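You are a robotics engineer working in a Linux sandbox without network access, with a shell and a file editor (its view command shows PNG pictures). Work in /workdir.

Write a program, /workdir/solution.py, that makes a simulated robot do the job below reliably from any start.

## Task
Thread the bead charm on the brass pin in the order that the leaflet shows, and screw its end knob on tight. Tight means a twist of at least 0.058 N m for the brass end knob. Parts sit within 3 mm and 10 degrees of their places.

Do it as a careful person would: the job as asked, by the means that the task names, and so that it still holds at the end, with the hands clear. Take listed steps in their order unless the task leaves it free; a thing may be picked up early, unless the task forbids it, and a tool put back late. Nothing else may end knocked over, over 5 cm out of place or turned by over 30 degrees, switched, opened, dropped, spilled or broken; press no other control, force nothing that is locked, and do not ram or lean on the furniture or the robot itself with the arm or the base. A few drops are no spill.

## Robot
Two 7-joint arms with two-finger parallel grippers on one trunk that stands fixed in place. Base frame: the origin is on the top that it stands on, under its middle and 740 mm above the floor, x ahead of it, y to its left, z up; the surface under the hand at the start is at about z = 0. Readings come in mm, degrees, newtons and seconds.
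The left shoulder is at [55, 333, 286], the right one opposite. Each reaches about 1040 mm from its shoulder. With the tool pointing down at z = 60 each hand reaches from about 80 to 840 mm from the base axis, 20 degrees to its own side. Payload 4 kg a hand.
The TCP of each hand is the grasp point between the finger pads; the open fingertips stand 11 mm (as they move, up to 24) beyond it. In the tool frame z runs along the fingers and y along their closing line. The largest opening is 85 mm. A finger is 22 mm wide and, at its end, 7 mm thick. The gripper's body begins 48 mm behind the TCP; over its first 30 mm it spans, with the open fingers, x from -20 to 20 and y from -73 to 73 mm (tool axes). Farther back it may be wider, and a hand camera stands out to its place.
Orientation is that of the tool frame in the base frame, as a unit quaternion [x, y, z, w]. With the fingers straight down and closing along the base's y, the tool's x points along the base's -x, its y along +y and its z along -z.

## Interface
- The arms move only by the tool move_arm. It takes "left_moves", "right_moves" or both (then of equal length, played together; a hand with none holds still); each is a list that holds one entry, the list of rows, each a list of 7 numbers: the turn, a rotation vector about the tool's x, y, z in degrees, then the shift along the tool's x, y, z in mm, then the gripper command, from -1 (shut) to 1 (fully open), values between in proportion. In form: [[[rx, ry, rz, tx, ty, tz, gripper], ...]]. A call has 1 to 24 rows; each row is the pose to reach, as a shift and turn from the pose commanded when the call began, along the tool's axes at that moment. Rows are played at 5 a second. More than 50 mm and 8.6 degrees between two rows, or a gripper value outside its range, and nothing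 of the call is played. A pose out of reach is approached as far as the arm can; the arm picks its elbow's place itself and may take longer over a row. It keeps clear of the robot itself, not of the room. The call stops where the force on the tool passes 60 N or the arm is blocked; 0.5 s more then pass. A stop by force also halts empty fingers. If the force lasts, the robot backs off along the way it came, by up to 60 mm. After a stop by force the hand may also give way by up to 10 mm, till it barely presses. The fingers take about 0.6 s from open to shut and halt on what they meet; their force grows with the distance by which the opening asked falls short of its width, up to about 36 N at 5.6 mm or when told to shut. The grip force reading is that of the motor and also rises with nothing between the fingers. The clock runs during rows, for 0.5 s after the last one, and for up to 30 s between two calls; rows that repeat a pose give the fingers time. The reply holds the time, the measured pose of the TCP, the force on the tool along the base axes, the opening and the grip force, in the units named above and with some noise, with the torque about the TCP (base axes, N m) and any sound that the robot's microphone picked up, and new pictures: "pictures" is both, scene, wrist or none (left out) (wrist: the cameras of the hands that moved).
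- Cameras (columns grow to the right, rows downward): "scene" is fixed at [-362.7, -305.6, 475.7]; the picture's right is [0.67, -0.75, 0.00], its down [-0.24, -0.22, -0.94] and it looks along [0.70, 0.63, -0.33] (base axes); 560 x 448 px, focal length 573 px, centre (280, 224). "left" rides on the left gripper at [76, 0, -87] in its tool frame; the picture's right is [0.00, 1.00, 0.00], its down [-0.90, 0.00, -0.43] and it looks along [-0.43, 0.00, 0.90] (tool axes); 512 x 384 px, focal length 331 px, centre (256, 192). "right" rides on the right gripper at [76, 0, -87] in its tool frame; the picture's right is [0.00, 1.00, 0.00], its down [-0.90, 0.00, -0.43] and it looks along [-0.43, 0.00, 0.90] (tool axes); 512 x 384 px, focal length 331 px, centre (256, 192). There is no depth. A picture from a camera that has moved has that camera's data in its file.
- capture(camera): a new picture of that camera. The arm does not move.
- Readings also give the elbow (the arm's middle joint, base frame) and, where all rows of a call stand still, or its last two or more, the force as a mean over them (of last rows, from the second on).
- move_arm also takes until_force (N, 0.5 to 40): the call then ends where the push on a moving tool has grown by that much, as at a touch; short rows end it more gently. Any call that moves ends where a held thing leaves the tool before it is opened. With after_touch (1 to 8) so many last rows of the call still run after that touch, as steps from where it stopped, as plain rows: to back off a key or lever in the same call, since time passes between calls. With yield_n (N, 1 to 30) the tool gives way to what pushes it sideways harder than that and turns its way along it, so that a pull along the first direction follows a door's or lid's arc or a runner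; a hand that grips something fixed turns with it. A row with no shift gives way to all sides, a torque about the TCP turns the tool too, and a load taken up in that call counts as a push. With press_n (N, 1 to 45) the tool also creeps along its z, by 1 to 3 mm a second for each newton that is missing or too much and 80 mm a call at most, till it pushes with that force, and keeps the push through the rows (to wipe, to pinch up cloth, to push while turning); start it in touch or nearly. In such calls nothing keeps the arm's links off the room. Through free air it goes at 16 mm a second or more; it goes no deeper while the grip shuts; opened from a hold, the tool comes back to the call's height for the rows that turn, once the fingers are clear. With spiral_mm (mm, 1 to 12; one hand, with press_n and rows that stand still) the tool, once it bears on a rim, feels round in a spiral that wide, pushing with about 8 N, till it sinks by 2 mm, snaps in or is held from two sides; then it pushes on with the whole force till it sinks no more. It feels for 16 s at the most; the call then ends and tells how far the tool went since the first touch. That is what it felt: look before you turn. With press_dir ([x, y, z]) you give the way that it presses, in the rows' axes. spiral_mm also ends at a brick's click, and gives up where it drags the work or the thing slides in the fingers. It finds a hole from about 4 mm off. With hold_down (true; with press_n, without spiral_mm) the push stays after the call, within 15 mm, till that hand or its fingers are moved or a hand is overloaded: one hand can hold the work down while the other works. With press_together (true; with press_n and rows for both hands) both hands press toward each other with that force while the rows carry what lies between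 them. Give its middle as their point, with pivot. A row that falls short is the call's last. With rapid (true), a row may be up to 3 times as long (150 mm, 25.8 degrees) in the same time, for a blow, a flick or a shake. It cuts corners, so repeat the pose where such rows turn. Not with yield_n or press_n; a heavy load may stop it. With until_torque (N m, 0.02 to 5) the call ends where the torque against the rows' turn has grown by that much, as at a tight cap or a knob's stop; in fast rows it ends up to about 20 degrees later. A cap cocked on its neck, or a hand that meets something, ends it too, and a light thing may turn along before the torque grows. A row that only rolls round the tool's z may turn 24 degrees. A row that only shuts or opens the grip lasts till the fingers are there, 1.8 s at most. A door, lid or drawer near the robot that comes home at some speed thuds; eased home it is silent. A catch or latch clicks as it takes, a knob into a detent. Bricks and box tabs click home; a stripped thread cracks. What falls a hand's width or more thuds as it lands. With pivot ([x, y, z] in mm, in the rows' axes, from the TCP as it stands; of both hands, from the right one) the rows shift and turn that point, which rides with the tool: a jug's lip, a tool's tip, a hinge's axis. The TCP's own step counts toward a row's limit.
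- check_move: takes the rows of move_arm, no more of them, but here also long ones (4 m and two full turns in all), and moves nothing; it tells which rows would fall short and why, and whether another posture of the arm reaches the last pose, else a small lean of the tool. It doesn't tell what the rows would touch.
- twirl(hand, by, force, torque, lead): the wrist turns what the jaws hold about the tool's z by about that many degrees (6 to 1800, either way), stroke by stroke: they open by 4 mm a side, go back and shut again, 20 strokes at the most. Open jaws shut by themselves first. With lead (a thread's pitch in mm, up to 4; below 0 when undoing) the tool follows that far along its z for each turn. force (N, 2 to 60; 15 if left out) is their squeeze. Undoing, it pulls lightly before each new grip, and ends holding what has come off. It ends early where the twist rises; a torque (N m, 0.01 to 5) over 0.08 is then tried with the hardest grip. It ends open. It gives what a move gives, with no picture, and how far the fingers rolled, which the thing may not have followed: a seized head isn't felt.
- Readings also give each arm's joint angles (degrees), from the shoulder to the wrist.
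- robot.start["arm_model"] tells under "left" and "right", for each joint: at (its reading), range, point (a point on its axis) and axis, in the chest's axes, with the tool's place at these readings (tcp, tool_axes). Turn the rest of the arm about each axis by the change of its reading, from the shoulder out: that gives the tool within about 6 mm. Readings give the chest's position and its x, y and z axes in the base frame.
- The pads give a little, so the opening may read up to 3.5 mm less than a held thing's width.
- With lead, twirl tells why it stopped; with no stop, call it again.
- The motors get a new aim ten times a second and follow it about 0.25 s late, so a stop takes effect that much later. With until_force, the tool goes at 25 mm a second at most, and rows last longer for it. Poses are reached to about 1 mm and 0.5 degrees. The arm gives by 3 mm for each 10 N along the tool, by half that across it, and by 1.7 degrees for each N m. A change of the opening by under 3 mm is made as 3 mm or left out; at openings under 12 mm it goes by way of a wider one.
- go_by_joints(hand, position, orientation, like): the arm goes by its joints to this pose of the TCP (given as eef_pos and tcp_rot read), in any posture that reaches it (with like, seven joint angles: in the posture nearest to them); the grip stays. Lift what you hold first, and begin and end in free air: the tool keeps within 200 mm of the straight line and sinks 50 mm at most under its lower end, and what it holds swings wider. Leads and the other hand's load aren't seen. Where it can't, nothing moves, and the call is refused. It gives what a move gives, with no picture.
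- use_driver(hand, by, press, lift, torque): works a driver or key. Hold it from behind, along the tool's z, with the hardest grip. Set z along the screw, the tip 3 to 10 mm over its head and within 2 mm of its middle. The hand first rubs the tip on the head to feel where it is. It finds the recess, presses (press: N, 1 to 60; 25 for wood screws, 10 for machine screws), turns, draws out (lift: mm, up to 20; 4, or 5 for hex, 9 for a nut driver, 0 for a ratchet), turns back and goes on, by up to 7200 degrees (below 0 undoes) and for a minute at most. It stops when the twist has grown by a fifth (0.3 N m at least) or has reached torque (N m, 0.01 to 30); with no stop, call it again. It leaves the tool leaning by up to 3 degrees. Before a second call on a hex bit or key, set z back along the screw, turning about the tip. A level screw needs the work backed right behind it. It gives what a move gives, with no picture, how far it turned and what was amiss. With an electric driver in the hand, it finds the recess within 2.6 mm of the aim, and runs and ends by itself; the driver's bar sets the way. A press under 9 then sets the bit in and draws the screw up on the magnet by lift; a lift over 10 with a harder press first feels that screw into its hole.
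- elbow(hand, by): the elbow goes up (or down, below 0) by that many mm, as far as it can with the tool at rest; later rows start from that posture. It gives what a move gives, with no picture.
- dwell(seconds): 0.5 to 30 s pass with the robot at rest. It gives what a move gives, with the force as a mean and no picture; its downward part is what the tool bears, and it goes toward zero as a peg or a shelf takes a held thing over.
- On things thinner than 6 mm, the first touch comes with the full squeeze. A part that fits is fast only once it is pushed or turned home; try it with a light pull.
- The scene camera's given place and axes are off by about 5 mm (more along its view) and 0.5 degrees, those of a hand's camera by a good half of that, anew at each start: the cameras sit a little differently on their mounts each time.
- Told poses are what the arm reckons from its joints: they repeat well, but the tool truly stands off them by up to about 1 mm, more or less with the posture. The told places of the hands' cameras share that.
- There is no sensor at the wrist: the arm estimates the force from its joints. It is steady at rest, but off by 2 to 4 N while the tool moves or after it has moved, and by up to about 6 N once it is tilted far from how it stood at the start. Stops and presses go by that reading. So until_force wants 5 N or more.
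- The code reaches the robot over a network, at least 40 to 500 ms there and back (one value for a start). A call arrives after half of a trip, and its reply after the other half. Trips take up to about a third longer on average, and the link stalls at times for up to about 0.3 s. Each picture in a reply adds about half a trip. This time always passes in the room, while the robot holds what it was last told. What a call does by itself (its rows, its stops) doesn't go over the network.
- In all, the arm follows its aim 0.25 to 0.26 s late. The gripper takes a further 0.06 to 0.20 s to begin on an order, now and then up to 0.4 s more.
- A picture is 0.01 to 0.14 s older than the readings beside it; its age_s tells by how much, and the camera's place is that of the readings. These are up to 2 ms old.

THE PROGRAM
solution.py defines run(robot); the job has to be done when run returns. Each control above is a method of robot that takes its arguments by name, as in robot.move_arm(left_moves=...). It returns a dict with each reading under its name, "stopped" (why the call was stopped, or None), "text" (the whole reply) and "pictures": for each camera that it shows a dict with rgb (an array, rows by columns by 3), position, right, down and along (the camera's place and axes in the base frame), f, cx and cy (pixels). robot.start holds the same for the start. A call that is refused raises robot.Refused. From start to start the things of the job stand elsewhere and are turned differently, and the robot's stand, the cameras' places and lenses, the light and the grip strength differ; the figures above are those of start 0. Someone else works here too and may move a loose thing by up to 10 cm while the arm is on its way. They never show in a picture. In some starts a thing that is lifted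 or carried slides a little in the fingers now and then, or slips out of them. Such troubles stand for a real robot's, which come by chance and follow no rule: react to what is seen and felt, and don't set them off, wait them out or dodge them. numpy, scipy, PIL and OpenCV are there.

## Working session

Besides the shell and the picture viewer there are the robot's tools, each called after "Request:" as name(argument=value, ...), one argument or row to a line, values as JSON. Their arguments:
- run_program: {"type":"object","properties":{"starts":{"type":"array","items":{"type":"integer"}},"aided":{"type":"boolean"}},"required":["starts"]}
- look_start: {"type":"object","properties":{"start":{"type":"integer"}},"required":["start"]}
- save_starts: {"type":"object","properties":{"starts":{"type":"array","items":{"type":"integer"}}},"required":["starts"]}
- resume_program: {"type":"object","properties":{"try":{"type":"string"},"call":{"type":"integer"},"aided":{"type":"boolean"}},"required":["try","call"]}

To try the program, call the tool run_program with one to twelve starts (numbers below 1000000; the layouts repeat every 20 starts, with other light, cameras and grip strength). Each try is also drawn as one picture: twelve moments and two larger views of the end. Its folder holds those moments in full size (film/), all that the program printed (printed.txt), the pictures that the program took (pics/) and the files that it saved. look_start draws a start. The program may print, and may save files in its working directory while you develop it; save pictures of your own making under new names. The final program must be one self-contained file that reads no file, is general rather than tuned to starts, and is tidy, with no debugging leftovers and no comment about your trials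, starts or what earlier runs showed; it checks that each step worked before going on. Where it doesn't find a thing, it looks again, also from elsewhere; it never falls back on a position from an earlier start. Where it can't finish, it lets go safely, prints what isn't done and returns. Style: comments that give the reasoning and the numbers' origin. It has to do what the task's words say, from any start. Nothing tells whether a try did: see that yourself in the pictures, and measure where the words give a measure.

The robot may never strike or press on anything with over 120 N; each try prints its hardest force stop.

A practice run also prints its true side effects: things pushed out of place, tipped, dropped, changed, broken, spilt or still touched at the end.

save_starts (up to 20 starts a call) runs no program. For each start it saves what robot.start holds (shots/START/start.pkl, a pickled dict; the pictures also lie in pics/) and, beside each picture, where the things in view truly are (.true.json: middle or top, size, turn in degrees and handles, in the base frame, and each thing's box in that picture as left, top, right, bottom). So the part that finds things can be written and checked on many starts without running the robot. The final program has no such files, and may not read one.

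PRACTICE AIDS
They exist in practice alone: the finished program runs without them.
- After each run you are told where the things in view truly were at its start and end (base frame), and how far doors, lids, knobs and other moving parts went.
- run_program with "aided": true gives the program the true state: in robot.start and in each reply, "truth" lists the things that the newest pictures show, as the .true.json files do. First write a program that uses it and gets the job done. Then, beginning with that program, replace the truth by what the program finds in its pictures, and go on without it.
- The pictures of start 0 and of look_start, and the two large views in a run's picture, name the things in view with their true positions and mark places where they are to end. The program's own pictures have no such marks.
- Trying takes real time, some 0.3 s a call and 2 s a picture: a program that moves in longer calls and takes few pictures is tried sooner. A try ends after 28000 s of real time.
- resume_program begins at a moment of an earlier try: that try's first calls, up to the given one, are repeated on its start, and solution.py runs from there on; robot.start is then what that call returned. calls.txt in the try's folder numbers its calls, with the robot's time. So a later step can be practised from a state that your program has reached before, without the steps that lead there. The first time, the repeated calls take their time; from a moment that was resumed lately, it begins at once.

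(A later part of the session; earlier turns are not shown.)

```bash
cd /workdir && cat -n src/d_sight.py
```

```text
     1	# ----------------------------------------------------------------------------- the parts
     2	# A colour is (log brightness, log red/green, log blue/green), each against the grey bench in
     3	# the same picture, which takes out the camera's exposure and cast. Sizes and colours are
     4	# those of the kit's parts as the hand cameras measure them.
     5	
     6	Kind = namedtuple("Kind", "name radius height shape colour")
     7	BEADS = [
     8	    Kind("turquoise bead", 9.0, 16, "round", (-0.40, -0.88, 0.02)),
     9	    Kind("china bead", 8.0, 20, "barrel", (0.15, 0.02, 0.0)),
    10	    Kind("agate bead", 11.5, 21, "round", (-0.77, 1.10, -0.09)),
    11	    Kind("walnut bead", 10.5, 18, "cut", (-0.78, 0.29, -0.22)),
    12	    Kind("jade bead", 10.5, 19, "round", (-0.53, -0.57, -0.60)),
    13	    Kind("amber bead", 10.0, 18, "cut", (-0.27, 0.25, -1.15)),
    14	    Kind("obsidian bead", 8.5, 15, "round", (-1.29, 0.03, 0.02)),
    15	    Kind("quartz bead", 8.0, 20, "barrel", (0.10, 0.38, 0.12)),
    16	    Kind("glass bead", 10.5, 19, "round", (-0.54, -0.36, 0.78)),
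    17	    Kind("amethyst bead", 9.0, 16, "round", (-0.40, 0.43, 0.70)),
    18	]
    19	KNOB = Kind("end knob", 8.0, 17, "knob", (-0.57, 0.23, -0.83))
    20	WOOD, HOLDER = (0.20, 0.12, -0.22), (-0.62, 0.26, -0.17)
    21	
    22	# A part as seen: axis is its bore (on the knob it points to the dome).
    23	# An outline that lies on clear edges scores 0.6 to 0.8, and a dark bore adds up to 0.3.
    24	Part = namedtuple("Part", "kind centre axis score")
    25	FAINT, CLEAR = 0.42, 0.62
    26	
    27	
    28	def ring(n):
    29	    a = np.linspace(0, 2 * np.pi, n, endpoint=False)
    30	    return np.c_[np.cos(a), np.sin(a)]
    31	
    32	
    33	def across(axes):
    34	    """Two unit vectors at right angles to each axis and to each other."""
    35	    first = unit(np.cross(axes, np.where(np.abs(axes[..., :1]) < 0.8, [1.0, 0, 0], [0, 1.0, 0])))
    36	    return np.stack([first, np.cross(axes, first)], -2)
    37	
    38	
    39	def surface(kind, axes):
    40	    """Points on a part's surface, from its centre, for each of these axes."""
    41	    h = np.array([-1, -0.85, -0.7, -0.28, 0, 0.28, 0.4, 0.7, 0.85, 0.95, 1])
    42	    r = {"round": np.sqrt(np.abs(1 - (h * kind.height / 2 / kind.radius) ** 2)),
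    43	         "barrel": 1 - 0.33 * h ** 2,
    44	         "cut": np.interp(np.abs(h), [0.28, 1], [0.98, 0.46]),
    45	         # A chamfered foot, a fluted band and a dome.
    46	         "knob": np.interp(h, [-1, -0.7, 0.4, 0.7, 0.85, 0.95, 1], [0.64, 0.98, 0.99, 0.82, 0.62, 0.38, 0.1])}
    47	    rings = (ring(20) @ across(axes))[:, None] * (kind.radius * r[kind.shape])[:, None, None]
    48	    return (rings + axes[:, None, None] * (h * kind.height / 2)[:, None, None]).reshape(len(axes), -1, 3)
    49	
    50	
    51	def rest_height(kind, axis):
    52	    """How high a part's centre is over the surface that it lies on."""
    53	    return -surface(kind, axis[None])[0, :, 2].min()
    54	
    55	
    56	def mismatch(colours, colour):
    57	    """Distance from a known colour, in units of its spread: shade changes the brightness by
    58	    about 0.3, and the tint by a fifth of itself."""
    59	    spread = 0.06 + 0.22 * np.hypot(*colour[1:])
    60	    return np.linalg.norm((colours - np.float32(colour)) / np.float32([0.3, spread, spread]), axis=-1)
    61	
    62	
    63	def contrast(a, b):
    64	    """Difference of two colours; tint counts for more than brightness, as shadows lack it."""
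    65	    return np.linalg.norm((a - b) * np.float32([1, 1.5, 1.5]), axis=-1)
    66	
    67	
    68	# ----------------------------------------------------------------------------- pictures
    69	
    70	def sample(image, pixels):
    71	    """The image at these (column, row) places, interpolated; any shape of array."""
    72	    flat = pixels.reshape(-1, 2).astype(np.float32)
    73	    padded = np.pad(flat, ((0, -len(flat) % 1024), (0, 0))).reshape(-1, 1024, 2)
    74	    values = cv2.remap(image, padded, None, cv2.INTER_LINEAR, borderMode=cv2.BORDER_REPLICATE)
    75	    return values.reshape(-1, *image.shape[2:])[:len(flat)].reshape(*pixels.shape[:-1], *image.shape[2:])
    76	
    77	
    78	def lattice(*ranges):
    79	    return np.stack(np.meshgrid(*ranges, indexing="ij"), -1)
    80	
    81	
    82	class View:
    83	    """A hand camera's picture with its geometry, corrected for how the camera truly sits."""
    84	
    85	    def __init__(self, picture, arm):
    86	        self.tcp, self.frame = arm.tcp, arm.frame
    87	        self.eye = np.array(picture["position"], float) + arm.frame @ arm.camera_shift
    88	        self.axes = np.array([picture["right"], picture["down"], picture["along"]], float).T
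    89	        self.f, self.middle = picture["f"], np.array([picture["cx"], picture["cy"]]) - 0.5
    90	        rgb = np.log(cv2.GaussianBlur(picture["rgb"].astype(np.float32), (0, 0), 0.6) + 8)
    91	        colours = np.stack([rgb.mean(2), rgb[..., 0] - rgb[..., 1], rgb[..., 2] - rgb[..., 1]], -1)
    92	        self.clear = np.ones(rgb.shape[:2], np.float32)     # 0 where the own fingers are
    93	        for low, high in hand_boxes(arm.width)[:3]:
    94	            for side in (-1, 1):
    95	                corners = lattice(*zip(low, high)).reshape(-1, 3) * [1, side, 1]
    96	                hull = cv2.convexHull(np.int32(self.pixel(arm.tcp + corners @ arm.frame.T)))
    97	                cv2.fillConvexPoly(self.clear, hull, 0.0)
    98	        # Bench, wall and paper are all grey; wood differs by over 0.3 between red and blue.
    99	        grey = (self.clear > 0) & (np.abs(colours[..., 1] - colours[..., 2] - 0.05) < 0.2)
   100	        self.colours = colours - np.median(colours[grey] if grey.any() else colours[0], axis=0)
   101	        self.turn(arm.camera_turn)
   102	
   103	    def turn(self, by):
   104	        """Turn the camera about the TCP, which leaves the fingers where they are in the picture."""
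   105	        turn = Rotation.from_rotvec(self.frame @ by).as_matrix()
   106	        self.eye, self.axes = self.tcp + turn @ (self.eye - self.tcp), turn @ self.axes
   107	
   108	    def pixel(self, points):
   109	        local = (points - self.eye) @ self.axes
   110	        return self.middle + self.f * local[..., :2] / np.maximum(local[..., 2:], 1.0)
   111	
   112	    def rays(self, pixels):
   113	        return unit(np.c_[(pixels - self.middle) / self.f, np.ones(len(pixels))] @ self.axes.T)
   114	
   115	    def level(self, point, z):
   116	        """Where the line of sight through a point is at height z."""
   117	        return self.eye + (point - self.eye) * (z - self.eye[2]) / (point[2] - self.eye[2])
   118	
   119	    def look(self, points):
   120	        """The colours at these points, and whether each is in view."""
   121	        pixels = self.pixel(points)
   122	        inside = ((pixels > 1) & (pixels < 2 * self.middle - 1)).all(-1)
   123	        return sample(self.colours, pixels), inside & (sample(self.clear, pixels) > 0.5)
   124	
   125	
   126	def camera_shift(view):
   127	    """Where the camera truly sits, against its told place, in the tool frame. Its mount is off
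   128	    by some millimetres, but the open fingers are in each picture: shift the camera till their
   129	    edges fall where the picture has them."""
   130	    # Edges of one finger in the tool frame, y from the pad's face: from, to, the lighter side.
   131	    edges = np.array([[(-10.8, 0, 5), (-10.8, 0, -18), (0, -1, 0)],
   132	                      [(-5, 0, 10.85), (6, 0, 10.85), (0, -1, 0)],
   133	                      [(11, 1.45, 5), (11, 1.45, -23), (0, 1, 0)],
   134	                      [(11, 2.5, -26.5), (11, 6.3, -26.5), (0, 0, 1)],
   135	                      [(11, 6.65, 2), (11, 6.65, -23), (0, -1, 0)]])
   136	    edges[:, :2, 1] += 42.6
   137	    edges = np.r_[edges, edges * [1, -1, 1]] @ view.frame.T
   138	    points = view.tcp + np.linspace(edges[:, 0], edges[:, 1], 10)
   139	    pixels = view.pixel(points)
   140	    normal = unit(pixels[-1] - pixels[0])[:, ::-1] * [1, -1]
   141	    normal *= np.sign(((view.pixel(points[0] + edges[:, 2]) - pixels[0]) * normal).sum(1))[:, None]
   142	    light, offset = np.ascontiguousarray(view.colours[..., 0]), np.zeros(3)
   143	    for step, n, width in ((1, 9, 2), (0.4, 3, 1), (0.15, 3, 1), (0.05, 3, 1)):
   144	        tries = offset + step * lattice(*[np.arange(-n, n + 1)] * 3).reshape(-1, 3)
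   145	        pixels = view.pixel(points - (tries @ view.frame.T)[:, None, None])
   146	        rise = sample(light, pixels + width * normal) - sample(light, pixels - width * normal)
   147	        score = np.tanh(rise / 0.7).mean((1, 2))
   148	        offset = tries[score.argmax()]
   149	    return offset if score.max() > 0.35 else None
   150	
   151	
   152	def camera_turn(views, sightings):
   153	    """How the camera is turned on its mount, in radians about the tool's axes: a turn puts
   154	    a part at different places when the hand looks at it from different sides."""
   155	    rows, gaps = [np.eye(3) * 120], [np.zeros(3)]       # 0.5 degrees weigh as much as 1 mm
   156	    for (a, seen_a), (b, seen_b) in combinations(zip(views, sightings), 2):
   157	        for name in seen_a.keys() & seen_b.keys():
   158	            moves = []
   159	            for view, centre in ((a, seen_a[name].centre), (b, seen_b[name].centre)):
   160	                move, sight = np.cross(view.frame.T, centre - view.tcp), centre - view.eye
   161	                moves.append((move - move[:, 2:] * sight / sight[2]).T)
   162	            gap = seen_b[name].centre - seen_a[name].centre
   163	            if np.linalg.norm(gap) < 10:
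   164	                rows.append(moves[0] - moves[1])
   165	                gaps.append(gap)
   166	    return np.linalg.lstsq(np.concatenate(rows), np.concatenate(gaps), rcond=None)[0]
   167	
   168	
   169	def meet(first, a, second, b):
   170	    """The point that two views see in the directions of a and b."""
   171	    rays = unit(np.array([a - first.eye, b - second.eye]))
   172	    reach = np.linalg.lstsq(np.c_[rays[0], -rays[1]], second.eye - first.eye, rcond=None)[0]
   173	    return (first.eye + reach[0] * rays[0] + second.eye + reach[1] * rays[1]) / 2
   174	
   175	
   176	def hole_marks(view, kind, centre, axes):
   177	    """For each axis, pixels in the bore and on the flat end round it, and whether they show.
   178	    The bore is 4 to 5 mm wide and begins 1 mm down its countersink; the knob's is in its foot."""
   179	    facing = axes @ unit(view.eye - centre)
   180	    sign = -np.ones(len(axes)) if kind is KNOB else np.sign(facing)
   181	    hole, rim = (view.pixel(centre + (sign[:, None] * axes)[:, None] * (kind.height / 2 - depth)
   182	                            + r * ring(8) @ across(axes)) for depth, r in ((1, 1.4), (0, 4.2)))
   183	    return hole, rim, sign * facing > 0.35
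   184	
   185	
   186	def fluting(view, centres, axes):
   187	    """How well the knob's band shows its flutes: there the light changes round it, not along it."""
   188	    normals = (ring(36) @ across(axes))[:, None]
   189	    points = centres[:, None, None] + KNOB.radius * normals + axes[:, None, None] * np.arange(-5, 3.0)[:, None, None]
   190	    round_, along = (np.abs(view.look(points + d)[0] - view.look(points - d)[0])[..., 0]
   191	                     for d in (0.5 * np.cross(axes[:, None, None], normals), 0.5 * axes[:, None, None]))
   192	    shown = (normals * unit(view.eye - centres)[:, None, None]).sum(-1) > 0.35
   193	    return (shown * (round_ - along) / (round_ + along + 0.05)).mean((1, 2))
   194	
   195	
   196	def fit_each(view, kind, centre, axes, reach, marks):
   197	    """Shift a part's outline by up to reach mm (one figure, or one for sideways and one for up
   198	    and down) till it lies on the picture's edges. Returns a centre and a score for each axis.
   199	    With marks, the bore and the knob's flutes count too."""
   200	    sight, distance = unit(centre - view.eye), np.linalg.norm(centre - view.eye)
   201	    plane, per_pixel, ways = across(sight), distance / view.f, ring(40)
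   202	    # The outline of a convex body from its extent in each direction, in the plane through it.
   203	    points = surface(kind, axes)
   204	    extent = ((points @ plane.T * (distance / (distance + points @ sight))[..., None]) @ ways.T).max(1)
   205	    radii = extent[:, None, :] / np.maximum(ways @ ways.T, 0.01)
   206	    outline, normals = radii.min(2)[..., None] * ways @ plane, ways[radii.argmin(2)] @ plane
   207	    inner, outer = (view.pixel(centre + outline + s * per_pixel * normals) for s in (-1.2, 1.2))
   208	    hole, rim, shown = hole_marks(view, kind, centre, axes)
   209	    shifts = np.zeros((len(axes), 1, 2))
   210	    for step, counts in ((1, np.ceil(np.ones(2) * reach / per_pixel)), (0.25, (3, 3))):
   211	        tries = shifts + step * lattice(*[np.arange(-n, n + 1) for n in counts]).reshape(-1, 1, 1, 2)
   212	        edge = contrast(sample(view.colours, tries + inner), sample(view.colours, tries + outer))
   213	        score = (edge / (edge + 0.3)).mean(2)
   214	        if marks:
   215	            # A glint must not pass for a light rim, so the rim counts by its second darkest pixel.
   216	            dark = (np.sort(sample(view.colours, tries + rim)[..., 0], 2)[..., 1]
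   217	                    - sample(view.colours, tries + hole)[..., 0].mean(2))
   218	            # The knob has a hole at one end only, so there a missing one counts against this axis.
   219	            score += 0.3 * (np.tanh(dark / 0.7) - 0.3 * (kind is KNOB)) * shown
   220	        shifts = tries[score.argmax(0), range(len(axes))]
   221	    centres = view.eye + distance * view.rays(view.pixel(centre) + shifts[:, 0])
   222	    return centres, score.max(0) + (fluting(view, centres, axes) if marks and kind is KNOB else 0)
   223	
   224	
   225	def fit(view, kind, centre, axis, reach, marks=False):
   226	    centres, scores = fit_each(view, kind, centre, axis[None], reach, marks)
   227	    return Part(kind, centres[0], axis, float(scores[0]))
   228	
   229	
   230	def colour_of(view, part):
   231	    """A part's colour, from a ring between its bore and its outline."""
   232	    spots = np.concatenate([ring(12) * part.kind.radius * r for r in (0.5, 0.7)])
   233	    return np.median(view.look(part.centre + spots @ across(unit(part.centre - view.eye)))[0], axis=0)
   234	
   235	
   236	def judged(view, part):
   237	    """The part with its score lowered for a colour that is unlike its kind's."""
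   238	    return part._replace(score=part.score - 0.04 * mismatch(colour_of(view, part), part.kind.colour) ** 2)
   239	
   240	
   241	def lie_of(kind, looks):
   242	    """A part with the axis that best fits all these close looks, each (view, rough centre)."""
   243	    def best_of(axes):
   244	        fits = [fit_each(view, kind, centre, axes, 1.5, True) for view, centre in looks]
   245	        scores = np.mean([score for _, score in fits], axis=0)
   246	        k = scores.argmax()
   247	        return Part(kind, fits[-1][0][k], axes[k], float(scores[k]))
   248	
   249	    def cones(tilts, step):
   250	        return np.concatenate([np.c_[ring(n) * np.sin(t), np.full(n, np.cos(t))]
   251	                               for t in np.radians(tilts) for n in [1 + int(360 / step * np.sin(t))]])
   252	
   253	    if kind is KNOB:        # fallen over, it comes to rest on its band or on its dome
   254	        best = best_of(cones([90, 153, 167, 180], 5))
   255	    else:                   # a bead may rest at any angle: steps of 12 degrees, then of 3
   256	        best = best_of(cones(range(6, 91, 12), 12))
   257	        steps = 0.05 * lattice(range(-3, 4), range(-3, 4)).reshape(-1, 2)
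   258	        best = best_of(unit(best.axis + steps @ across(best.axis)))
   259	        best = best._replace(axis=np.copysign(1, best.axis[2]) * best.axis)     # its ends are alike
   260	    # Less than 14 degrees of tilt is within the flat end, where it would settle upright.
   261	    standing = best_of(UP[None])
   262	    return standing if best.axis[2] > 0.97 or best.score < standing.score + 0.02 else best
   263	
   264	
   265	# ----------------------------------------------------------------------------- the bench from above
   266	
   267	# The bench is mapped at 1 mm a cell, as far as the left arm reaches: x down the rows, y across.
   268	MAP = lattice(np.arange(0.0, 720), np.arange(-280.0, 800))
   269	
   270	
   271	def from_above(view, z):
   272	    return view.look(np.dstack([MAP, np.full(MAP.shape[:2], float(z))]))
   273	
   274	
   275	def share(views, z, colour, within):
   276	    """For each cell of the map, the share of the views that see this colour there."""
   277	    maps = [from_above(view, z) for view in views]
   278	    votes = sum(seen * (mismatch(colours, colour) < within) for colours, seen in maps)
   279	    return np.float32(votes / np.maximum(sum(seen for _, seen in maps), 1))
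   280	
   281	
   282	def find_holder(views):
   283	    """The middle of the pin's holder: a dark brown patch of 48 by 97 mm with none round it."""
   284	    brown = share(views, 15, HOLDER, 2.0)
   285	    inner, outer = cv2.blur(brown, (93, 48)), cv2.blur(brown, (113, 68))
   286	    score = 2 * inner - outer * (113 * 68) / (93 * 48)
   287	    return MAP[np.unravel_index(score.argmax(), score.shape)] if score.max() > 0.55 else None
   288	
   289	
   290	def find_boards(views):
   291	    """The light wooden boards, as (middle, sides, turn) of their rectangles."""
   292	    wood = np.uint8(share(views, BOARD_TOP, WOOD, 1.3) >= 0.5)
   293	    wood = cv2.morphologyEx(wood, cv2.MORPH_OPEN, np.ones((5, 5), np.uint8))
   294	    wood = cv2.morphologyEx(wood, cv2.MORPH_CLOSE, np.ones((9, 9), np.uint8))
   295	    outlines = cv2.findContours(wood, cv2.RETR_EXTERNAL, cv2.CHAIN_APPROX_SIMPLE)[0]
   296	    return [cv2.minAreaRect(np.float32(MAP[o[:, 0, 1], o[:, 0, 0]]))
   297	            for o in outlines if cv2.contourArea(o) > 6000]
   298	
   299	
   300	def find_wall(views, pin):
   301	    """The y of the bench's left edge, which shows as a dark seam under the wall."""
   302	    ys = pin[1] + np.arange(120.0, 420)
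   303	    points = lattice(pin[0] + np.arange(-140.0, 160, 4), ys, [0.0])[:, :, 0]
   304	    seam, count = np.zeros(len(ys)), np.zeros(len(ys))
   305	    for view in views:
   306	        (left, a), (here, b), (right, c) = (view.look(points + [0, dy, 0]) for dy in (12, 0, -12))
   307	        dip = np.clip(np.minimum(left, right)[..., 0] - here[..., 0], -0.15, 0.15)
   308	        seam, count = seam + (dip * (a & b & c)).sum(0), count + (a & b & c).sum(0)
   309	    seam /= np.maximum(count, 30)
   310	    return ys[seam.argmax()] if seam.max() > 0.04 else None
   311	
   312	
   313	def find_leaflet(views, pin):
   314	    """The leaflet's foot, as its x abreast of the pin and its slant: the straight line ahead
   315	    at which the bench gives way to lighter, untinted paper."""
   316	    xs, slants, ys = pin[0] + np.arange(90.0, 320), np.arange(-0.15, 0.151, 0.01), np.arange(-150.0, 90, 5)
   317	    x, slant, y = np.moveaxis(lattice(xs, slants, ys), -1, 0)
   318	    points = np.stack([x + slant * y, pin[1] + y, 0 * x], -1)
   319	    rise, count = 0, 0
   320	    for view in views:
   321	        (bench, a), (paper, b) = view.look(points - [3, 0, 0]), view.look(points + [3, 0, 0])
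   322	        step = np.clip(paper[..., 0] - bench[..., 0], 0, 0.5) * (np.hypot(paper[..., 1], paper[..., 2]) < 0.12)
   323	        rise, count = rise + (step * (a & b)).sum(2), count + (a & b).sum(2)
   324	    rise = rise / np.maximum(count, 20)
   325	    # The lines printed on the leaflet make such steps too, so take the first strong one.
   326	    first = np.argmax(rise.max(1) > 0.7 * rise.max())
   327	    k, s = np.unravel_index(rise[first:first + 5].argmax(), (5, len(slants)))
   328	    return (xs[first + k], slants[s]) if rise.max() > 0.15 else None
   329	
   330	
   331	def best_order(colours):
   332	    """The string of beads that best matches these colours, one for each mm from the pin's collar
   333	    up, and its mean distance from them. The cheapest order for each set is built up bead by bead."""
   334	    costs = [[kind.height * float(contrast(colours[top + 4:top + kind.height - 4].mean(0), kind.colour))
   335	              for top in range(len(colours) - kind.height + 1)] for kind in BEADS]
   336	    strings, whole = {frozenset(): (0.0, 0, ())}, []
   337	    while strings:
   338	        longer = {}
   339	        for used, (cost, top, order) in strings.items():
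   340	            if abs(top + KNOB.height - len(colours)) <= 3:
   341	                whole.append((cost / top, order))
   342	            for kind, own in zip(BEADS, costs):
   343	                if kind not in used and top < len(own):
   344	                    new = (cost + own[top], top + kind.height, order + (kind,))
   345	                    longer[used | {kind}] = min(new, longer.get(used | {kind}, new))
   346	        strings = longer
   347	    note('cost', min(whole)[0], sorted(whole)[1][0])  #DEBUG
   348	    return min(whole)
   349	
   350	
   351	def read_leaflet(view, bench):
   352	    """The beads from the eye upward, as the leaflet's bottom panel draws the finished charm."""
   353	    # The page up to 110 mm from its foot, at 2 cells to the mm.
   354	    up, y = np.moveaxis(lattice(np.arange(-10, 110, 0.5), bench.pin[1] + np.arange(-250, 260, 0.5)), -1, 0)
   355	    z = up / np.hypot(1, LEAFLET_RUN)
   356	    page, seen = view.look(np.stack([bench.leaflet_x(y, z), y, z], -1))
   357	    paper = cv2.dilate(cv2.blur(page[..., 0], (5, 5)), np.ones((1, 41), np.uint8))
   358	    dark = cv2.GaussianBlur(paper, (0, 0), 3) - page[..., 0]
   359	    # The charm is a bar of about 9 by 73 mm. Drop the panels' thin lines, bridge a white bead.
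   360	    ink = cv2.morphologyEx(np.uint8(seen & (dark > 0.55)), cv2.MORPH_OPEN, np.ones((4, 4), np.uint8))
   361	    ink -= cv2.morphologyEx(ink, cv2.MORPH_OPEN, np.ones((1, 36), np.uint8))
   362	    bars = cv2.morphologyEx(ink, cv2.MORPH_CLOSE, np.ones((31, 5), np.uint8))
   363	    for bar in cv2.findContours(bars, cv2.RETR_EXTERNAL, cv2.CHAIN_APPROX_NONE)[0]:
   364	        left, foot, width, height = cv2.boundingRect(bar)
   365	        whole_view = foot > 6 and seen[foot - 6:foot + height + 6, left:left + width].all()
   366	        if not (120 < height < 165 and 12 < width < 36 and whole_view):
   367	            continue
   368	        slant = np.polyfit(*np.nonzero(bars[foot:foot + height, left:left + width]), 1)
   369	
   370	        def spine(rows):
   371	            return np.c_[left + np.polyval(slant, rows), foot + rows]
   372	
   373	        # Blur fades the bar's ends, so follow it outward for as long as some ink shows.
   374	        ends = [rows[np.argmin([*(sample(dark, spine(rows[:-1])) > 0.35), False])]
   375	                for rows in (-np.arange(10), height - 1 + np.arange(10))]
   376	        # The charm runs from its eye, at z = 8, to the knob's top; beads begin at the collar.
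   377	        line = spine(np.interp(np.arange(COLLAR_TOP, CHARM_TOP) + 0.5, [8, CHARM_TOP], ends))
   378	        margin = np.median(np.r_[sample(page, line + [24, 0]), sample(page, line - [24, 0])], axis=0)
   379	        # The paper is 0.4 lighter than the bench, and print has 0.7 of the real tint.
   380	        cost, order = best_order((sample(page, line) - margin + [0.4, 0, 0]) / [1, 0.7, 0.7])
   381	        if cost < 0.45:     # a true match comes to between 0.15 and 0.3, other bars to about 0.9
   382	            return order
   383	    return None
   384	
   385	
   386	def find_parts(view, bench):
   387	    """The loose parts in a view, by name."""
   388	    colours, seen = from_above(view, 10)
   389	    # A part differs from its surroundings on all sides (but two: it may touch its like).
   390	    disc = cv2.getStructuringElement(cv2.MORPH_ELLIPSE, (13, 13)).astype(np.float32)
   391	    inside, around = cv2.filter2D(colours, -1, disc / disc.sum()), cv2.blur(colours, (4, 4))
   392	    blob = np.sort([contrast(inside, np.roll(around, shift, (0, 1)))
   393	                    for shift in np.int32(np.round(15 * ring(12)))], axis=0)[2]
   394	    blob *= cv2.erode(np.uint8(seen), np.ones((17, 17), np.uint8))
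   395	    peaks = (blob > 0.1) & (blob == cv2.dilate(blob, np.ones((9, 9), np.uint8)))
   396	    found = {}
   397	    for xy, colour in zip(MAP[peaks], inside[peaks]):
   398	        starts = [bench.settle(view, Part(kind, np.append(xy, 10.0), UP, 0)) for kind in BEADS + [KNOB]
   399	                  if mismatch(colour, kind.colour) < 3.5]
   400	        fits = [judged(view, fit(view, p.kind, p.centre, UP, 4, p.kind is not KNOB))
   401	                for p in starts if bench.may_lie(view, p.centre, 5)]
   402	        for best in sorted(fits, key=lambda p: -p.score)[:1]:
   403	            rival = found[best.kind.name].score if best.kind.name in found else FAINT
   404	            if best.score > rival and not bench.is_disproved(best) and bench.may_lie(view, best.centre, -2):
   405	                found[best.kind.name] = bench.settle(view, best)
   406	    return found
   407	
   408	
   409	def find_tip(view, guess):
   410	    """The pin's tip, within 8 mm of the guess: where a thin, upright, yellowish stripe ends."""
   411	    sight = unit(guess - view.eye)
   412	    side = unit(np.cross(UP, sight))
   413	    up = np.cross(sight, side)
   414	    offsets = lattice(np.arange(-18, 10, 0.25), np.arange(-8, 8.1, 0.25))
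   415	    points = guess + offsets @ np.array([up, side])
   416	    here, left, right = (view.look(points + d * side)[0] for d in (0, -3.8, 3.8))
   417	    stripe = np.minimum(np.minimum(contrast(here, left), contrast(here, right)), 0.9)
   418	    stripe *= np.clip(-here[..., 2] / 0.25, 0, 1)
   419	    # The pin is 3.8 mm wide: average over 3 mm across, and over 8 mm below and 2 mm above.
   420	    stripe = cv2.blur(stripe, (13, 1))
   421	    sums = np.cumsum(stripe, axis=0)
   422	    score = (sums[32:-8] - sums[:-40]) / 32 - (sums[40:] - sums[32:-8]) / 8
   423	    # Things behind the pin make stripes too; the guess is seldom more than 3.5 mm off.
   424	    score -= 0.08 * np.maximum(np.linalg.norm(offsets[32:-8], axis=2) - 3.5, 0)
   425	    row, column = np.unravel_index(score.argmax(), score.shape)
   426	    if score[row, column] < 0.25:
   427	        return None
   428	    # The stripe ends at the far rim of the tip's flat, which is 1.3 mm from its middle.
   429	    return points[row + 32, column] - up * 1.3 * abs(sight[2])
   430	
   431	
```

```bash
cd /workdir && cat -n src/e_plan.py
```

```text
     1	# ----------------------------------------------------------------------------- choosing a grasp
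     2	
     3	# The left hand threads with its camera on the wall's side, so that the right hand can watch
     4	# from the other side, between the fingers. From there it also has half a turn for the knob.
     5	THREAD_YAW = 270.0
     6	LOOK_GAP = 28.0         # a held part's centre over the tip, so that it does not hide the tip
     7	PIN_IN_HAND = 58.0      # how far the pin may stand out over a held bead, short of the palm
     8	TILTS = np.arange(-50.0, 41, 5)     # at more, the palm or the camera comes down to the bench
     9	HOVER = 45.0            # the last look at a part is from this far over the grasp
    10	
    11	# offset: the part's centre in the tool frame. upright: the hand's tilt at which its bore is
    12	# vertical. room: the hand's least gap to anything else. ready: the part can go on the pin as
    13	# it is held; else it is to be set down elsewhere first.
    14	Grasp = namedtuple("Grasp", "pose opening offset upright room ready")
    15	
    16	
    17	def holding_at(point, offset, yaw, tilt):
    18	    """The poses at which a part that is held at this offset has its centre at this point."""
    19	    yaw, tilt = np.broadcast_arrays(yaw, tilt)
    20	    tcp = point - (orientation(yaw, tilt) @ offset[..., None])[..., 0]
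    21	    return np.concatenate([tcp, yaw[..., None], tilt[..., None]], -1)
    22	
    23	
    24	def raised(poses, z=TRAVEL):
    25	    poses = np.array(poses, float)
    26	    poses[..., 2] = np.maximum(poses[..., 2], z)
    27	    return poses
    28	
    29	
    30	def way(bench, start, goal):
    31	    """Waypoints from start to goal: straight up, across, straight down. The hand turns only
    32	    within 130 mm of the pin, where its camera swings clear of the wall and the robot."""
    33	    start, goal = np.broadcast_arrays(start, goal)
    34	    inner = raised([start, goal])
    35	    out = inner[..., :2] - bench.pin
    36	    inner[..., :2] -= out * (1 - 130 / np.maximum(np.linalg.norm(out, axis=-1, keepdims=True), 130))
    37	    return np.stack([start, raised(start), *inner, raised(goal), goal], -2)
    38	
    39	
    40	def within_wrist(arm, point, yaws):
    41	    """Of the yaws that are whole turns apart, those that the wrist's last joint allows here."""
    42	    x, y = point[:2] - arm.points[0, :2]
    43	    azimuth = np.degrees(np.arctan2(y, x))
    44	    return azimuth + (yaws - azimuth) % 360 - (360 if arm.name == "right" else 0)
    45	
    46	
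    47	def first_open(arm, ways, joints):
    48	    """The first of these ways that the arm can follow from this posture."""
    49	    for k in range(0, len(ways), 80):
    50	        good = arm.can_follow(ways[k:k + 80], joints)
    51	        if good.any():
    52	            return k + int(good.argmax())
    53	    return None
    54	
    55	
    56	def low_corner(offset, tilt):
    57	    """How far the pads' lowest corner is under a held part's centre."""
    58	    angle = np.radians(tilt)
    59	    return ((11 - np.sign(tilt) * offset[..., 0]) * np.abs(np.sin(angle))
    60	            + (FINGERTIP - offset[..., 2]) * np.cos(angle))
    61	
    62	
    63	def find_grasps(bench, arm, part, ready, failed):
    64	    """The grasps of a part for which the hand has room, or nearly, the best one first.
    65	    failed lists the poses that did not work on it."""
    66	    kind, axis = part.kind, part.axis
    67	    yaws = within_wrist(arm, part.centre, np.degrees(np.arctan2(axis[1], axis[0])) + np.arange(0, 360, 10))
    68	    # A part that is only to be moved may be taken anywhere across the pads' width.
    69	    shifts = [0] if ready else np.linspace(-7, 7, 7)
    70	    yaw, tilt, shift = lattice(yaws, TILTS, shifts).reshape(-1, 3).T
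    71	    level = orientation(yaw, 0)
    72	    upright = tilt - np.degrees(np.arctan2(level[..., 0] @ axis, axis[2]))
    73	    upright = (upright + 180) % 360 - 180 if kind is KNOB else (upright + 90) % 180 - 90
    74	    skew = np.abs(level[..., 1] @ axis)
    75	    upright = np.where(skew < 0.7, upright, tilt)       # held by its ends, it cannot be righted
    76	
    77	    # The pads' lowest corner stays 1.7 mm over the support. The more the hand leans, the
    78	    # nearer to that corner the part has to lie, both across the pad and along it (bite).
    79	    below = rest_height(kind, axis) - 1.7
    80	    sin, cos = np.sin(np.radians(tilt)), np.cos(np.radians(tilt))
    81	    usual = np.sign(tilt) * np.minimum(11 - below / (np.abs(sin) + cos), 0.4 * np.abs(tilt))
    82	    shift = usual if ready else shift
    83	    bite = (below - 11 * np.abs(sin) + shift * sin) / cos
    84	    offset = np.c_[shift, 0 * bite, FINGERTIP - bite]
    85	    poses = holding_at(part.centre, offset, yaw, tilt)
    86	    opening = 2 * (kind.radius if axis[2] == 1 else max(kind.radius, kind.height / 2)) + 9
    87	
    88	    failures = sum((np.abs((yaw - pose[3] + 90) % 180 - 90) < 25) & (np.abs(tilt - pose[4]) < 15)
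    89	                   for pose in failed if np.linalg.norm(pose[:2] - part.centre[:2]) < 25)
    90	    cost = np.abs(tilt) / 10 + np.abs(shift - usual) / 2 + np.abs(yaw - arm.yaw) / 250 + 5 * failures
    91	    fits = (bite > 1.9) & (failures < 2)
    92	    if not ready:
    93	        # It has to be let go near a stable lie and close over the bench, or it topples:
    94	        # upright if the hand can lean that far, and else on its side for the time being.
    95	        rights = np.abs(upright) < 58
    96	        stable = np.where(rights, upright, upright - 90 * np.sign(upright))
    97	        release = np.clip(stable, -35, 35)
    98	        fall = np.maximum(low_corner(offset, release) - kind.height / 2 - 3, 0)
    99	        cost += 12 * ~rights + np.maximum(np.abs(stable - release) - 12, 0) / 2 + fall + 40 * skew
   100	    elif kind is KNOB:      # the wrist can only twirl it about the tool's own axis
   101	        fits &= (tilt == 0) & (axis[2] == 1)
   102	    else:                   # a bore that leans by over 50 degrees is not seen well enough
   103	        fits &= (upright >= -5) & (upright <= 36) & (skew < 0.03) & (axis[2] > 0.64)
   104	    room = np.full(len(poses), -9.0)
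   105	    if fits.any():
   106	        room[fits] = bench.hand_room(poses[fits], opening, part)
   107	    cost += 0.7 * np.maximum(7 - room, 0) + 5 * np.maximum(-room, 0)
   108	    return [Grasp(poses[k], opening, offset[k], upright[k], room[k], ready)
   109	            for k in np.argsort(cost) if room[k] > -2]
   110	
   111	
   112	def first_in_reach(bench, arm, kind, grasps, start, joints):
   113	    """The first of these grasps that the arm gets to from this pose and posture, and on from
   114	    there to the pin if it is meant for that; None if there is none."""
   115	    if not grasps:
   116	        return None
   117	    poses, _, offsets, uprights, _, ready = map(np.array, zip(*grasps[:400]))
   118	    ways = way(bench, start, poses)
   119	    if ready[0]:
   120	        low = np.append(bench.pin, max(PIN_TOP - PIN_IN_HAND, bench.stack + kind.height / 2))
   121	        at_pin = holding_at(low, offsets, THREAD_YAW, uprights)
   122	        ways = np.concatenate([ways, way(bench, poses, at_pin)], 1)
   123	        if kind is KNOB:
   124	            ways = np.concatenate([ways, at_pin[:, None] - [0, 0, 0, 180, 0]], 1)
   125	    k = first_open(arm, ways, joints)
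   126	    return None if k is None else grasps[k]
   127	
   128	
   129	def choose_release(bench, arm, part, grasp):
   130	    """The pose at which to set a held part down on a free spot: upright, or else on its side,
   131	    with its top to where the hand has most room to lean over and right it the next time."""
   132	    spot = np.append(bench.free_spot(part.kind.name), 0)
   133	    yaw, tilt = lattice(within_wrist(arm, spot, np.arange(0.0, 360, 10)), TILTS).reshape(-1, 2).T
   134	    axes = orientation(yaw, tilt) @ (part.axis @ orientation(*grasp.pose[3:]))
   135	    # The part hangs 0.7 mm over the bench, or as much more as the pads' lowest corner needs.
   136	    rest = np.array([rest_height(part.kind, axis) for axis in axes])
   137	    fall = np.maximum(low_corner(grasp.offset, tilt) - rest, 0) + 0.7
   138	    poses = holding_at(spot + (rest + fall)[:, None] * UP, grasp.offset, yaw, tilt)
   139	    room = bench.hand_room(poses, grasp.opening, part._replace(centre=spot))
   140	    along = np.clip(axes @ np.c_[UP, unit(np.array([2.0, 1, 0]))], -1, 1)
   141	    lean, bearing = np.degrees(np.arccos(along if part.kind is KNOB else np.abs(along))).T
   142	    # The knob's foot rights it from up to 32 degrees; a fall of 1 mm unsettles it about as much as 4.
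   143	    cost = np.where(lean < 26, lean, 60 + np.abs(lean - 90) + bearing / 8) + 4 * fall
   144	    cost += np.maximum(10 - room, 0) + np.abs(yaw - arm.pose[3]) / 100
   145	    poses = poses[[k for k in np.argsort(cost) if room[k] > 0.5]]
   146	    k = first_open(arm, way(bench, arm.pose, poses), arm.joints)
   147	    return None if k is None else poses[k]
```

```bash
cd /workdir && sed -n 1,270p src/f_job.py | cat -n
```

```text
     1	# ----------------------------------------------------------------------------- the job
     2	
     3	PITCH = 0.7             # the knob's thread (M4)
     4	FEWEST_TURNS = 4.5      # it takes about six turns, give or take one for where its thread begins
     5	STROKE = 176.0          # the turn of one stroke, within what the wrist's last joint allows
     6	# The twists that end the running down and the tightening. The task asks for 0.058 N m, and
     7	# the pads hold the knob up to about 0.12 N m.
     8	SNUG, TIGHT = 0.07, 0.09
     9	
    10	# Looks from above: x and y from the pin, yaw, tilt. At a tilt of -25 the camera looks straight
    11	# down. The first three cover the job's place; the others are for a part that has strayed.
    12	LOOKS = [(60, 0, 270, -25), (60, 0, 180, -25), (60, 0, 90, -25), (60, -170, 90, -25), (-40, -150, 180, 0),
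    13	         (20, 60, 180, 5), (110, -60, 180, -40), (40, 110, 270, -25)]
    14	LOOK_HEIGHT = 330.0
    15	
    16	
    17	class Job:
    18	    def __init__(self, robot):
    19	        self.robot = robot
    20	        self.left, self.right = Arm(self, "left"), Arm(self, "right")
    21	        self.bench = Bench({"left": self.left, "right": self.right})
    22	        self.order, self.done = None, []    # the kinds to put on the pin; those that are on it
    23	        self.held = None                    # arm, part and grasp while a part is in a hand
    24	        self.right_at = None                # "park", "watch", or None when it is elsewhere
    25	        self.tip = None                     # the pin's tip as last seen
    26	        self.skews = [0.0]                  # by how much the two hand cameras have differed on it
    27	        # While the knob is on the pin: the TCP that set it on, its turn since, and how it was held.
    28	        self.seat, self.turned, self.knob_hold = None, 0.0, None
    29	
    30	    def call(self, name, **arguments):
    31	        try:
    32	            reply = getattr(self.robot, name)(**arguments)
    33	        except self.robot.Refused as refusal:
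    34	            raise Retry(f"{name} was refused: {refusal}") from None
    35	        trace(self, name, arguments, reply)  #DEBUG
    36	        if "left_eef_pos" in reply:
    37	            self.left.read(reply)
    38	            self.right.read(reply)
    39	        return reply
    40	
    41	    # ------------------------------------------------------------------------- getting about
    42	
    43	    def travel(self, arm, goal, **options):
    44	        arm.go(*way(self.bench, arm.pose, np.array(goal, float))[1:], **options)
    45	
    46	    def go_home(self, arm, *postures):
    47	        """Take an arm to other postures. First it is drawn in, the upper arm nearly upright and
    48	        leaning away from the wall; only then are its twist (the third joint) and the hand turned."""
    49	        azimuth = 20 if arm is self.left else 45
    50	
    51	        def drawn_in(twist, roll):
    52	            lean = -10 if arm is self.left and arm.joints[2] < -azimuth else 10
    53	            return np.array([twist + azimuth, lean, twist, 107 - lean * np.cos(np.radians(twist)), 0, 73, roll])
    54	
    55	        if arm is self.right and self.right_at:
    56	            self.place_right("park")
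    57	            self.right_at, first = None, RIGHT_TURNING
    58	        else:
    59	            if self.bench.pin is not None and arm.tcp[2] < TRAVEL + 30:
    60	                arm.go(*way(self.bench, arm.pose, arm.pose)[1:3])
    61	            first = drawn_in(np.clip(arm.joints[2], -135, 135), arm.joints[6])
    62	        arm.swing(first, drawn_in(-10, postures[0][6]), *postures)
    63	
    64	    def place_right(self, place):
    65	        """The right hand parks out of the left one's way, or watches the pin from 190 mm."""
    66	        right, last = self.right, self.right_at
    67	        if last is None:
    68	            self.go_home(right, RIGHT_TURNING, RIGHT_PARKED)
    69	            self.right_at = last = "park"
    70	        if place != last:
    71	            eye = np.append(self.bench.pin + [10, -190], 240)
    72	            watch = holding_at(eye, np.array([76, 0, -87.0]), -78.0, -80.0)
    73	            park = np.array([*right.forward(RIGHT_PARKED[None])[0][0], -100, -80])
    74	            # It goes out and in by a point from which it passes over whatever stands on the bench.
    75	            self.right_at = "between"
    76	            right.go(watch + [20, -70, 70, 0, 0], watch if place == "watch" else park)
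    77	            self.right_at = place
    78	
    79	    def left_to_work(self):
    80	        """The right hand parked, and the left one down from aloft if it has been there."""
    81	        self.place_right("park")
    82	        if self.left.tcp[2] > 500:
    83	            self.go_home(self.left, HOMES["left"][0])
    84	
    85	    # ------------------------------------------------------------------------- looking
    86	
    87	    def look_from(self, look):
    88	        """A view from above by the left hand, or None where it cannot get there."""
    89	        pose = np.array([*(self.bench.pin + look[:2]), LOOK_HEIGHT, *look[2:]])
    90	        left = self.left
    91	        if self.bench.leaflet and not left.can_follow(way(self.bench, left.pose, pose)[None], left.joints)[0]:
    92	            if not left.can_follow(way(self.bench, left.pose_in(LEFT_LOOKING), pose)[None], LEFT_LOOKING)[0]:
    93	                return None
    94	            self.go_home(left, LEFT_LOOKING)
    95	        self.travel(self.left, pose, opening=85)
    96	        return self.left.view()
    97	
    98	    def calibrate(self):
    99	        """Learn how each hand camera sits on its mount, while the fingers are still wide open."""
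   100	        for arm in (self.left, self.right):
   101	            shift = camera_shift(View(self.robot.start["pictures"][arm.name], arm))
   102	            shift = camera_shift(arm.view()) if shift is None else shift
   103	            arm.camera_shift = np.zeros(3) if shift is None else shift
   104	
   105	    def survey(self):
   106	        """Find the pin, the room round it and the parts, and read the leaflet."""
   107	        bench, left = Bench(self.bench.arms), self.left
   108	        self.bench, left.camera_turn = bench, np.zeros(3)
   109	        self.place_right("park")
   110	        first = np.array([340, 230, LOOK_HEIGHT, 180, -25.0])
   111	        self.go_home(left, LEFT_LOOKING)
   112	        for dx, dy in ((0, 0), (-90, 0), (90, 0), (0, -200)):
   113	            left.go(first + [dx, dy, 0, 0, 0])
   114	            bench.pin = find_holder([left.view()])
   115	            if bench.pin is not None:
   116	                break
   117	        else:
   118	            raise Retry("the pin's holder is not to be seen")
   119	
   120	        views = [self.look_from(look) for look in LOOKS[:3]]
   121	        for look in LOOKS[3:] + [None]:
   122	            wall, leaflet = find_wall(views, bench.pin), find_leaflet(views, bench.pin)
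   123	            if wall and leaflet:
   124	                break
   125	            if look is None:
   126	                raise Retry("the wall or the leaflet is not to be seen")
   127	            views.append(self.look_from(look))
   128	        bench.wall, bench.leaflet = wall, leaflet
   129	
   130	        # Map once as told, to learn how the camera is turned, and then again with that known.
   131	        self.map_fixtures(views)
   132	        left.camera_turn = camera_turn(views, [find_parts(view, bench) for view in views])
   133	        for view in views:
   134	            view.turn(left.camera_turn)
   135	        self.map_fixtures(views)
   136	        bench.leaflet = find_leaflet(views, bench.pin) or leaflet
   137	        self.take_note(views)
   138	        self.tip = np.append(bench.pin, PIN_TOP)
   139	        note("survey", bench.pin, bench.wall, bench.leaflet, np.degrees(left.camera_turn), len(bench.boards), len(bench.foreign), bench.parts.values())  #DEBUG
   140	
   141	        # The order counts once two views agree on it; closer looks follow if need be.
   142	        readings = [read_leaflet(view, bench) for view in views]
   143	        foot = bench.leaflet[0] - bench.pin[0]
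   144	        for dy in (50, -40, 110, -120, None):
   145	            agreed = [order for order in readings if order and readings.count(order) > 1]
   146	            if agreed:
   147	                self.order = [*max(agreed, key=agreed.count), KNOB]
   148	                return
   149	            view = dy is not None and self.look_from((foot - 110, dy, 180, -40))
   150	            readings += [read_leaflet(view, bench)] if view else []
   151	        raise Retry("the leaflet cannot be read")
   152	
   153	    def map_fixtures(self, views):
   154	        holder = find_holder(views)
   155	        self.bench.pin = self.bench.pin if holder is None else holder
   156	        self.bench.set_boards(find_boards(views))
   157	
   158	    def take_note(self, views):
   159	        """Enter the loose parts that these views show. A clear sighting overrules an older
   160	        entry, since things may be moved; a faint one only overrules a fainter one."""
   161	        parts = self.bench.parts
   162	        sightings = [part for view in views for part in find_parts(view, self.bench).values()]
   163	        for name, part in {p.kind.name: p for p in sorted(sightings, key=lambda p: p.score)}.items():
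   164	            known = parts.get(name)
   165	            moved = known and np.linalg.norm(known.centre - part.centre) > 7
   166	            if part.kind not in self.done and (not known or moved and part.score > min(CLEAR, known.score)):
   167	                parts[name] = part
   168	
   169	    def search(self, kind):
   170	        """Map the job's place anew, and look farther afield till the part shows clearly."""
   171	        self.left_to_work()
   172	        parts = self.bench.parts
   173	        views = [view for view in map(self.look_from, LOOKS[:3]) if view]
   174	        if len(views) == 3:
   175	            self.bench.set_boards(find_boards(views))
   176	        self.take_note(views)
   177	        for look in LOOKS[3:]:
   178	            if kind.name in parts and parts[kind.name].score > CLEAR:
   179	                break
   180	            view = self.look_from(look)
   181	            self.take_note([view] if view else [])
   182	        note("search", [parts.get(kind.name)], len(self.bench.boards), len(self.bench.foreign))  #DEBUG
   183	        if kind.name not in parts:
   184	            self.bench.mistakes.clear()
   185	            raise Retry("it is not to be seen")
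   186	
   187	    def look_closely(self, arm, part, looks):
   188	        """The part's exact place and lie, from just over it; None if it is not there.
   189	        looks gathers the views of it for as long as it stays where it is."""
   190	        view, bench = arm.view(), self.bench
   191	        looks[:] = [look for look in looks if np.linalg.norm(look[1] - part.centre) < 8]
   192	        looks.append((view, fit(view, part.kind, part.centre, part.axis, 7).centre))
   193	        seen = judged(view, lie_of(part.kind, looks))
   194	        note("close", [seen], mismatch(colour_of(view, seen), part.kind.colour), len(looks))  #DEBUG
   195	        if seen.score < FAINT + 0.08:
   196	            looks.clear()
   197	            bench.forget(part)
   198	            self.take_note([view])
   199	            return None
   200	        self.take_note([view])
   201	        height = bench.support(part.centre) + rest_height(part.kind, seen.axis)
   202	        seen = bench.parts[part.kind.name] = seen._replace(centre=view.level(seen.centre, height))
   203	        return seen
   204	
   205	    # ------------------------------------------------------------------------- picking up
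   206	
   207	    def choose(self, part, failed):
   208	        """The arm, the home that it has to start from if any, and the grasp. Best is one by the
   209	        left hand that is fit for the pin; else either hand has to move the part first. The last
   210	        resort is a grasp that leaves no room, since the hand feels its way down anyway."""
   211	        bench, left, right = self.bench, self.left, self.right
   212	        at_work = left if left.tcp[2] < 500 else None if self.right_at else right
   213	        choices = [(left, True), (left, False)]
   214	        choices.insert(0 if at_work is right else 2, (right, False))
   215	        tight = []
   216	
   217	        def lists():
   218	            for arm, ready in choices:
   219	                grasps = find_grasps(bench, arm, part, ready, failed)
   220	                tight.append((arm, [g for g in grasps if g.room <= 0.5 and not ready]))
   221	                yield arm, [g for g in grasps if g.room > 0.5]
   222	            yield from tight
   223	
   224	        for arm, grasps in lists():
   225	            for home in [None] * (arm is at_work) + list(HOMES[arm.name]):
   226	                start = (arm.pose, arm.joints) if home is None else (arm.pose_in(home), home)
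   227	                grasp = first_in_reach(bench, arm, part.kind, grasps, *start)
   228	                if grasp:
   229	                    return arm, home, grasp
   230	        bench.forget(part)
   231	        raise Retry("neither hand can get at it")
   232	
   233	    def hover(self, part, failed):
   234	        """Choose arm and grasp, get the other arm out of the way, and go just over the part."""
   235	        arm, home, grasp = self.choose(part, failed)
   236	        note("grasp", arm.name, home, grasp)  #DEBUG
   237	        if arm is self.left:
   238	            self.left_to_work()
   239	        elif self.left.tcp[2] < 500:
   240	            self.place_right("park")
   241	            self.go_home(self.left, LEFT_ALOFT)
   242	        if home is not None:
   243	            self.go_home(arm, home)
   244	        self.travel(arm, grasp.pose + [0, 0, HOVER, 0, 0], opening=grasp.opening)
   245	        return arm, grasp
   246	
   247	    def pick(self, kind, failed):
   248	        """Take a part from the bench. It is looked at from just over it, since it may have
   249	        been moved, and the grasp is chosen anew until what is seen agrees with the plan."""
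   250	        bench, looks = self.bench, []
   251	        for _ in range(6):
   252	            if kind.name not in bench.parts:
   253	                self.search(kind)
   254	            part = bench.parts[kind.name]
   255	            arm, grasp = self.hover(part, failed)
   256	            seen = self.look_closely(arm, part, looks)
   257	            if seen is None:
   258	                continue
   259	            pose = grasp.pose + np.append(seen.centre - part.centre, [0, 0])
   260	            # For the pin the bore has to be known to 5 degrees; for moving the part, 15 will do.
   261	            agrees = seen.axis @ part.axis > np.cos(np.radians(5 if grasp.ready else 15))
   262	            if agrees and bench.hand_room(pose[None], grasp.opening, seen)[0] > min(0, grasp.room - 0.7):
   263	                break
   264	        else:
   265	            raise Retry("no grasp agrees with how it is seen to lie")
   266	
   267	        failed.append(pose)
   268	        arm.go(pose + [0, 0, 30, 0, 0])
   269	        arm.move(pose, step=5, until_force=10)
   270	        if arm.tcp[2] > pose[2] + 2.5:
```

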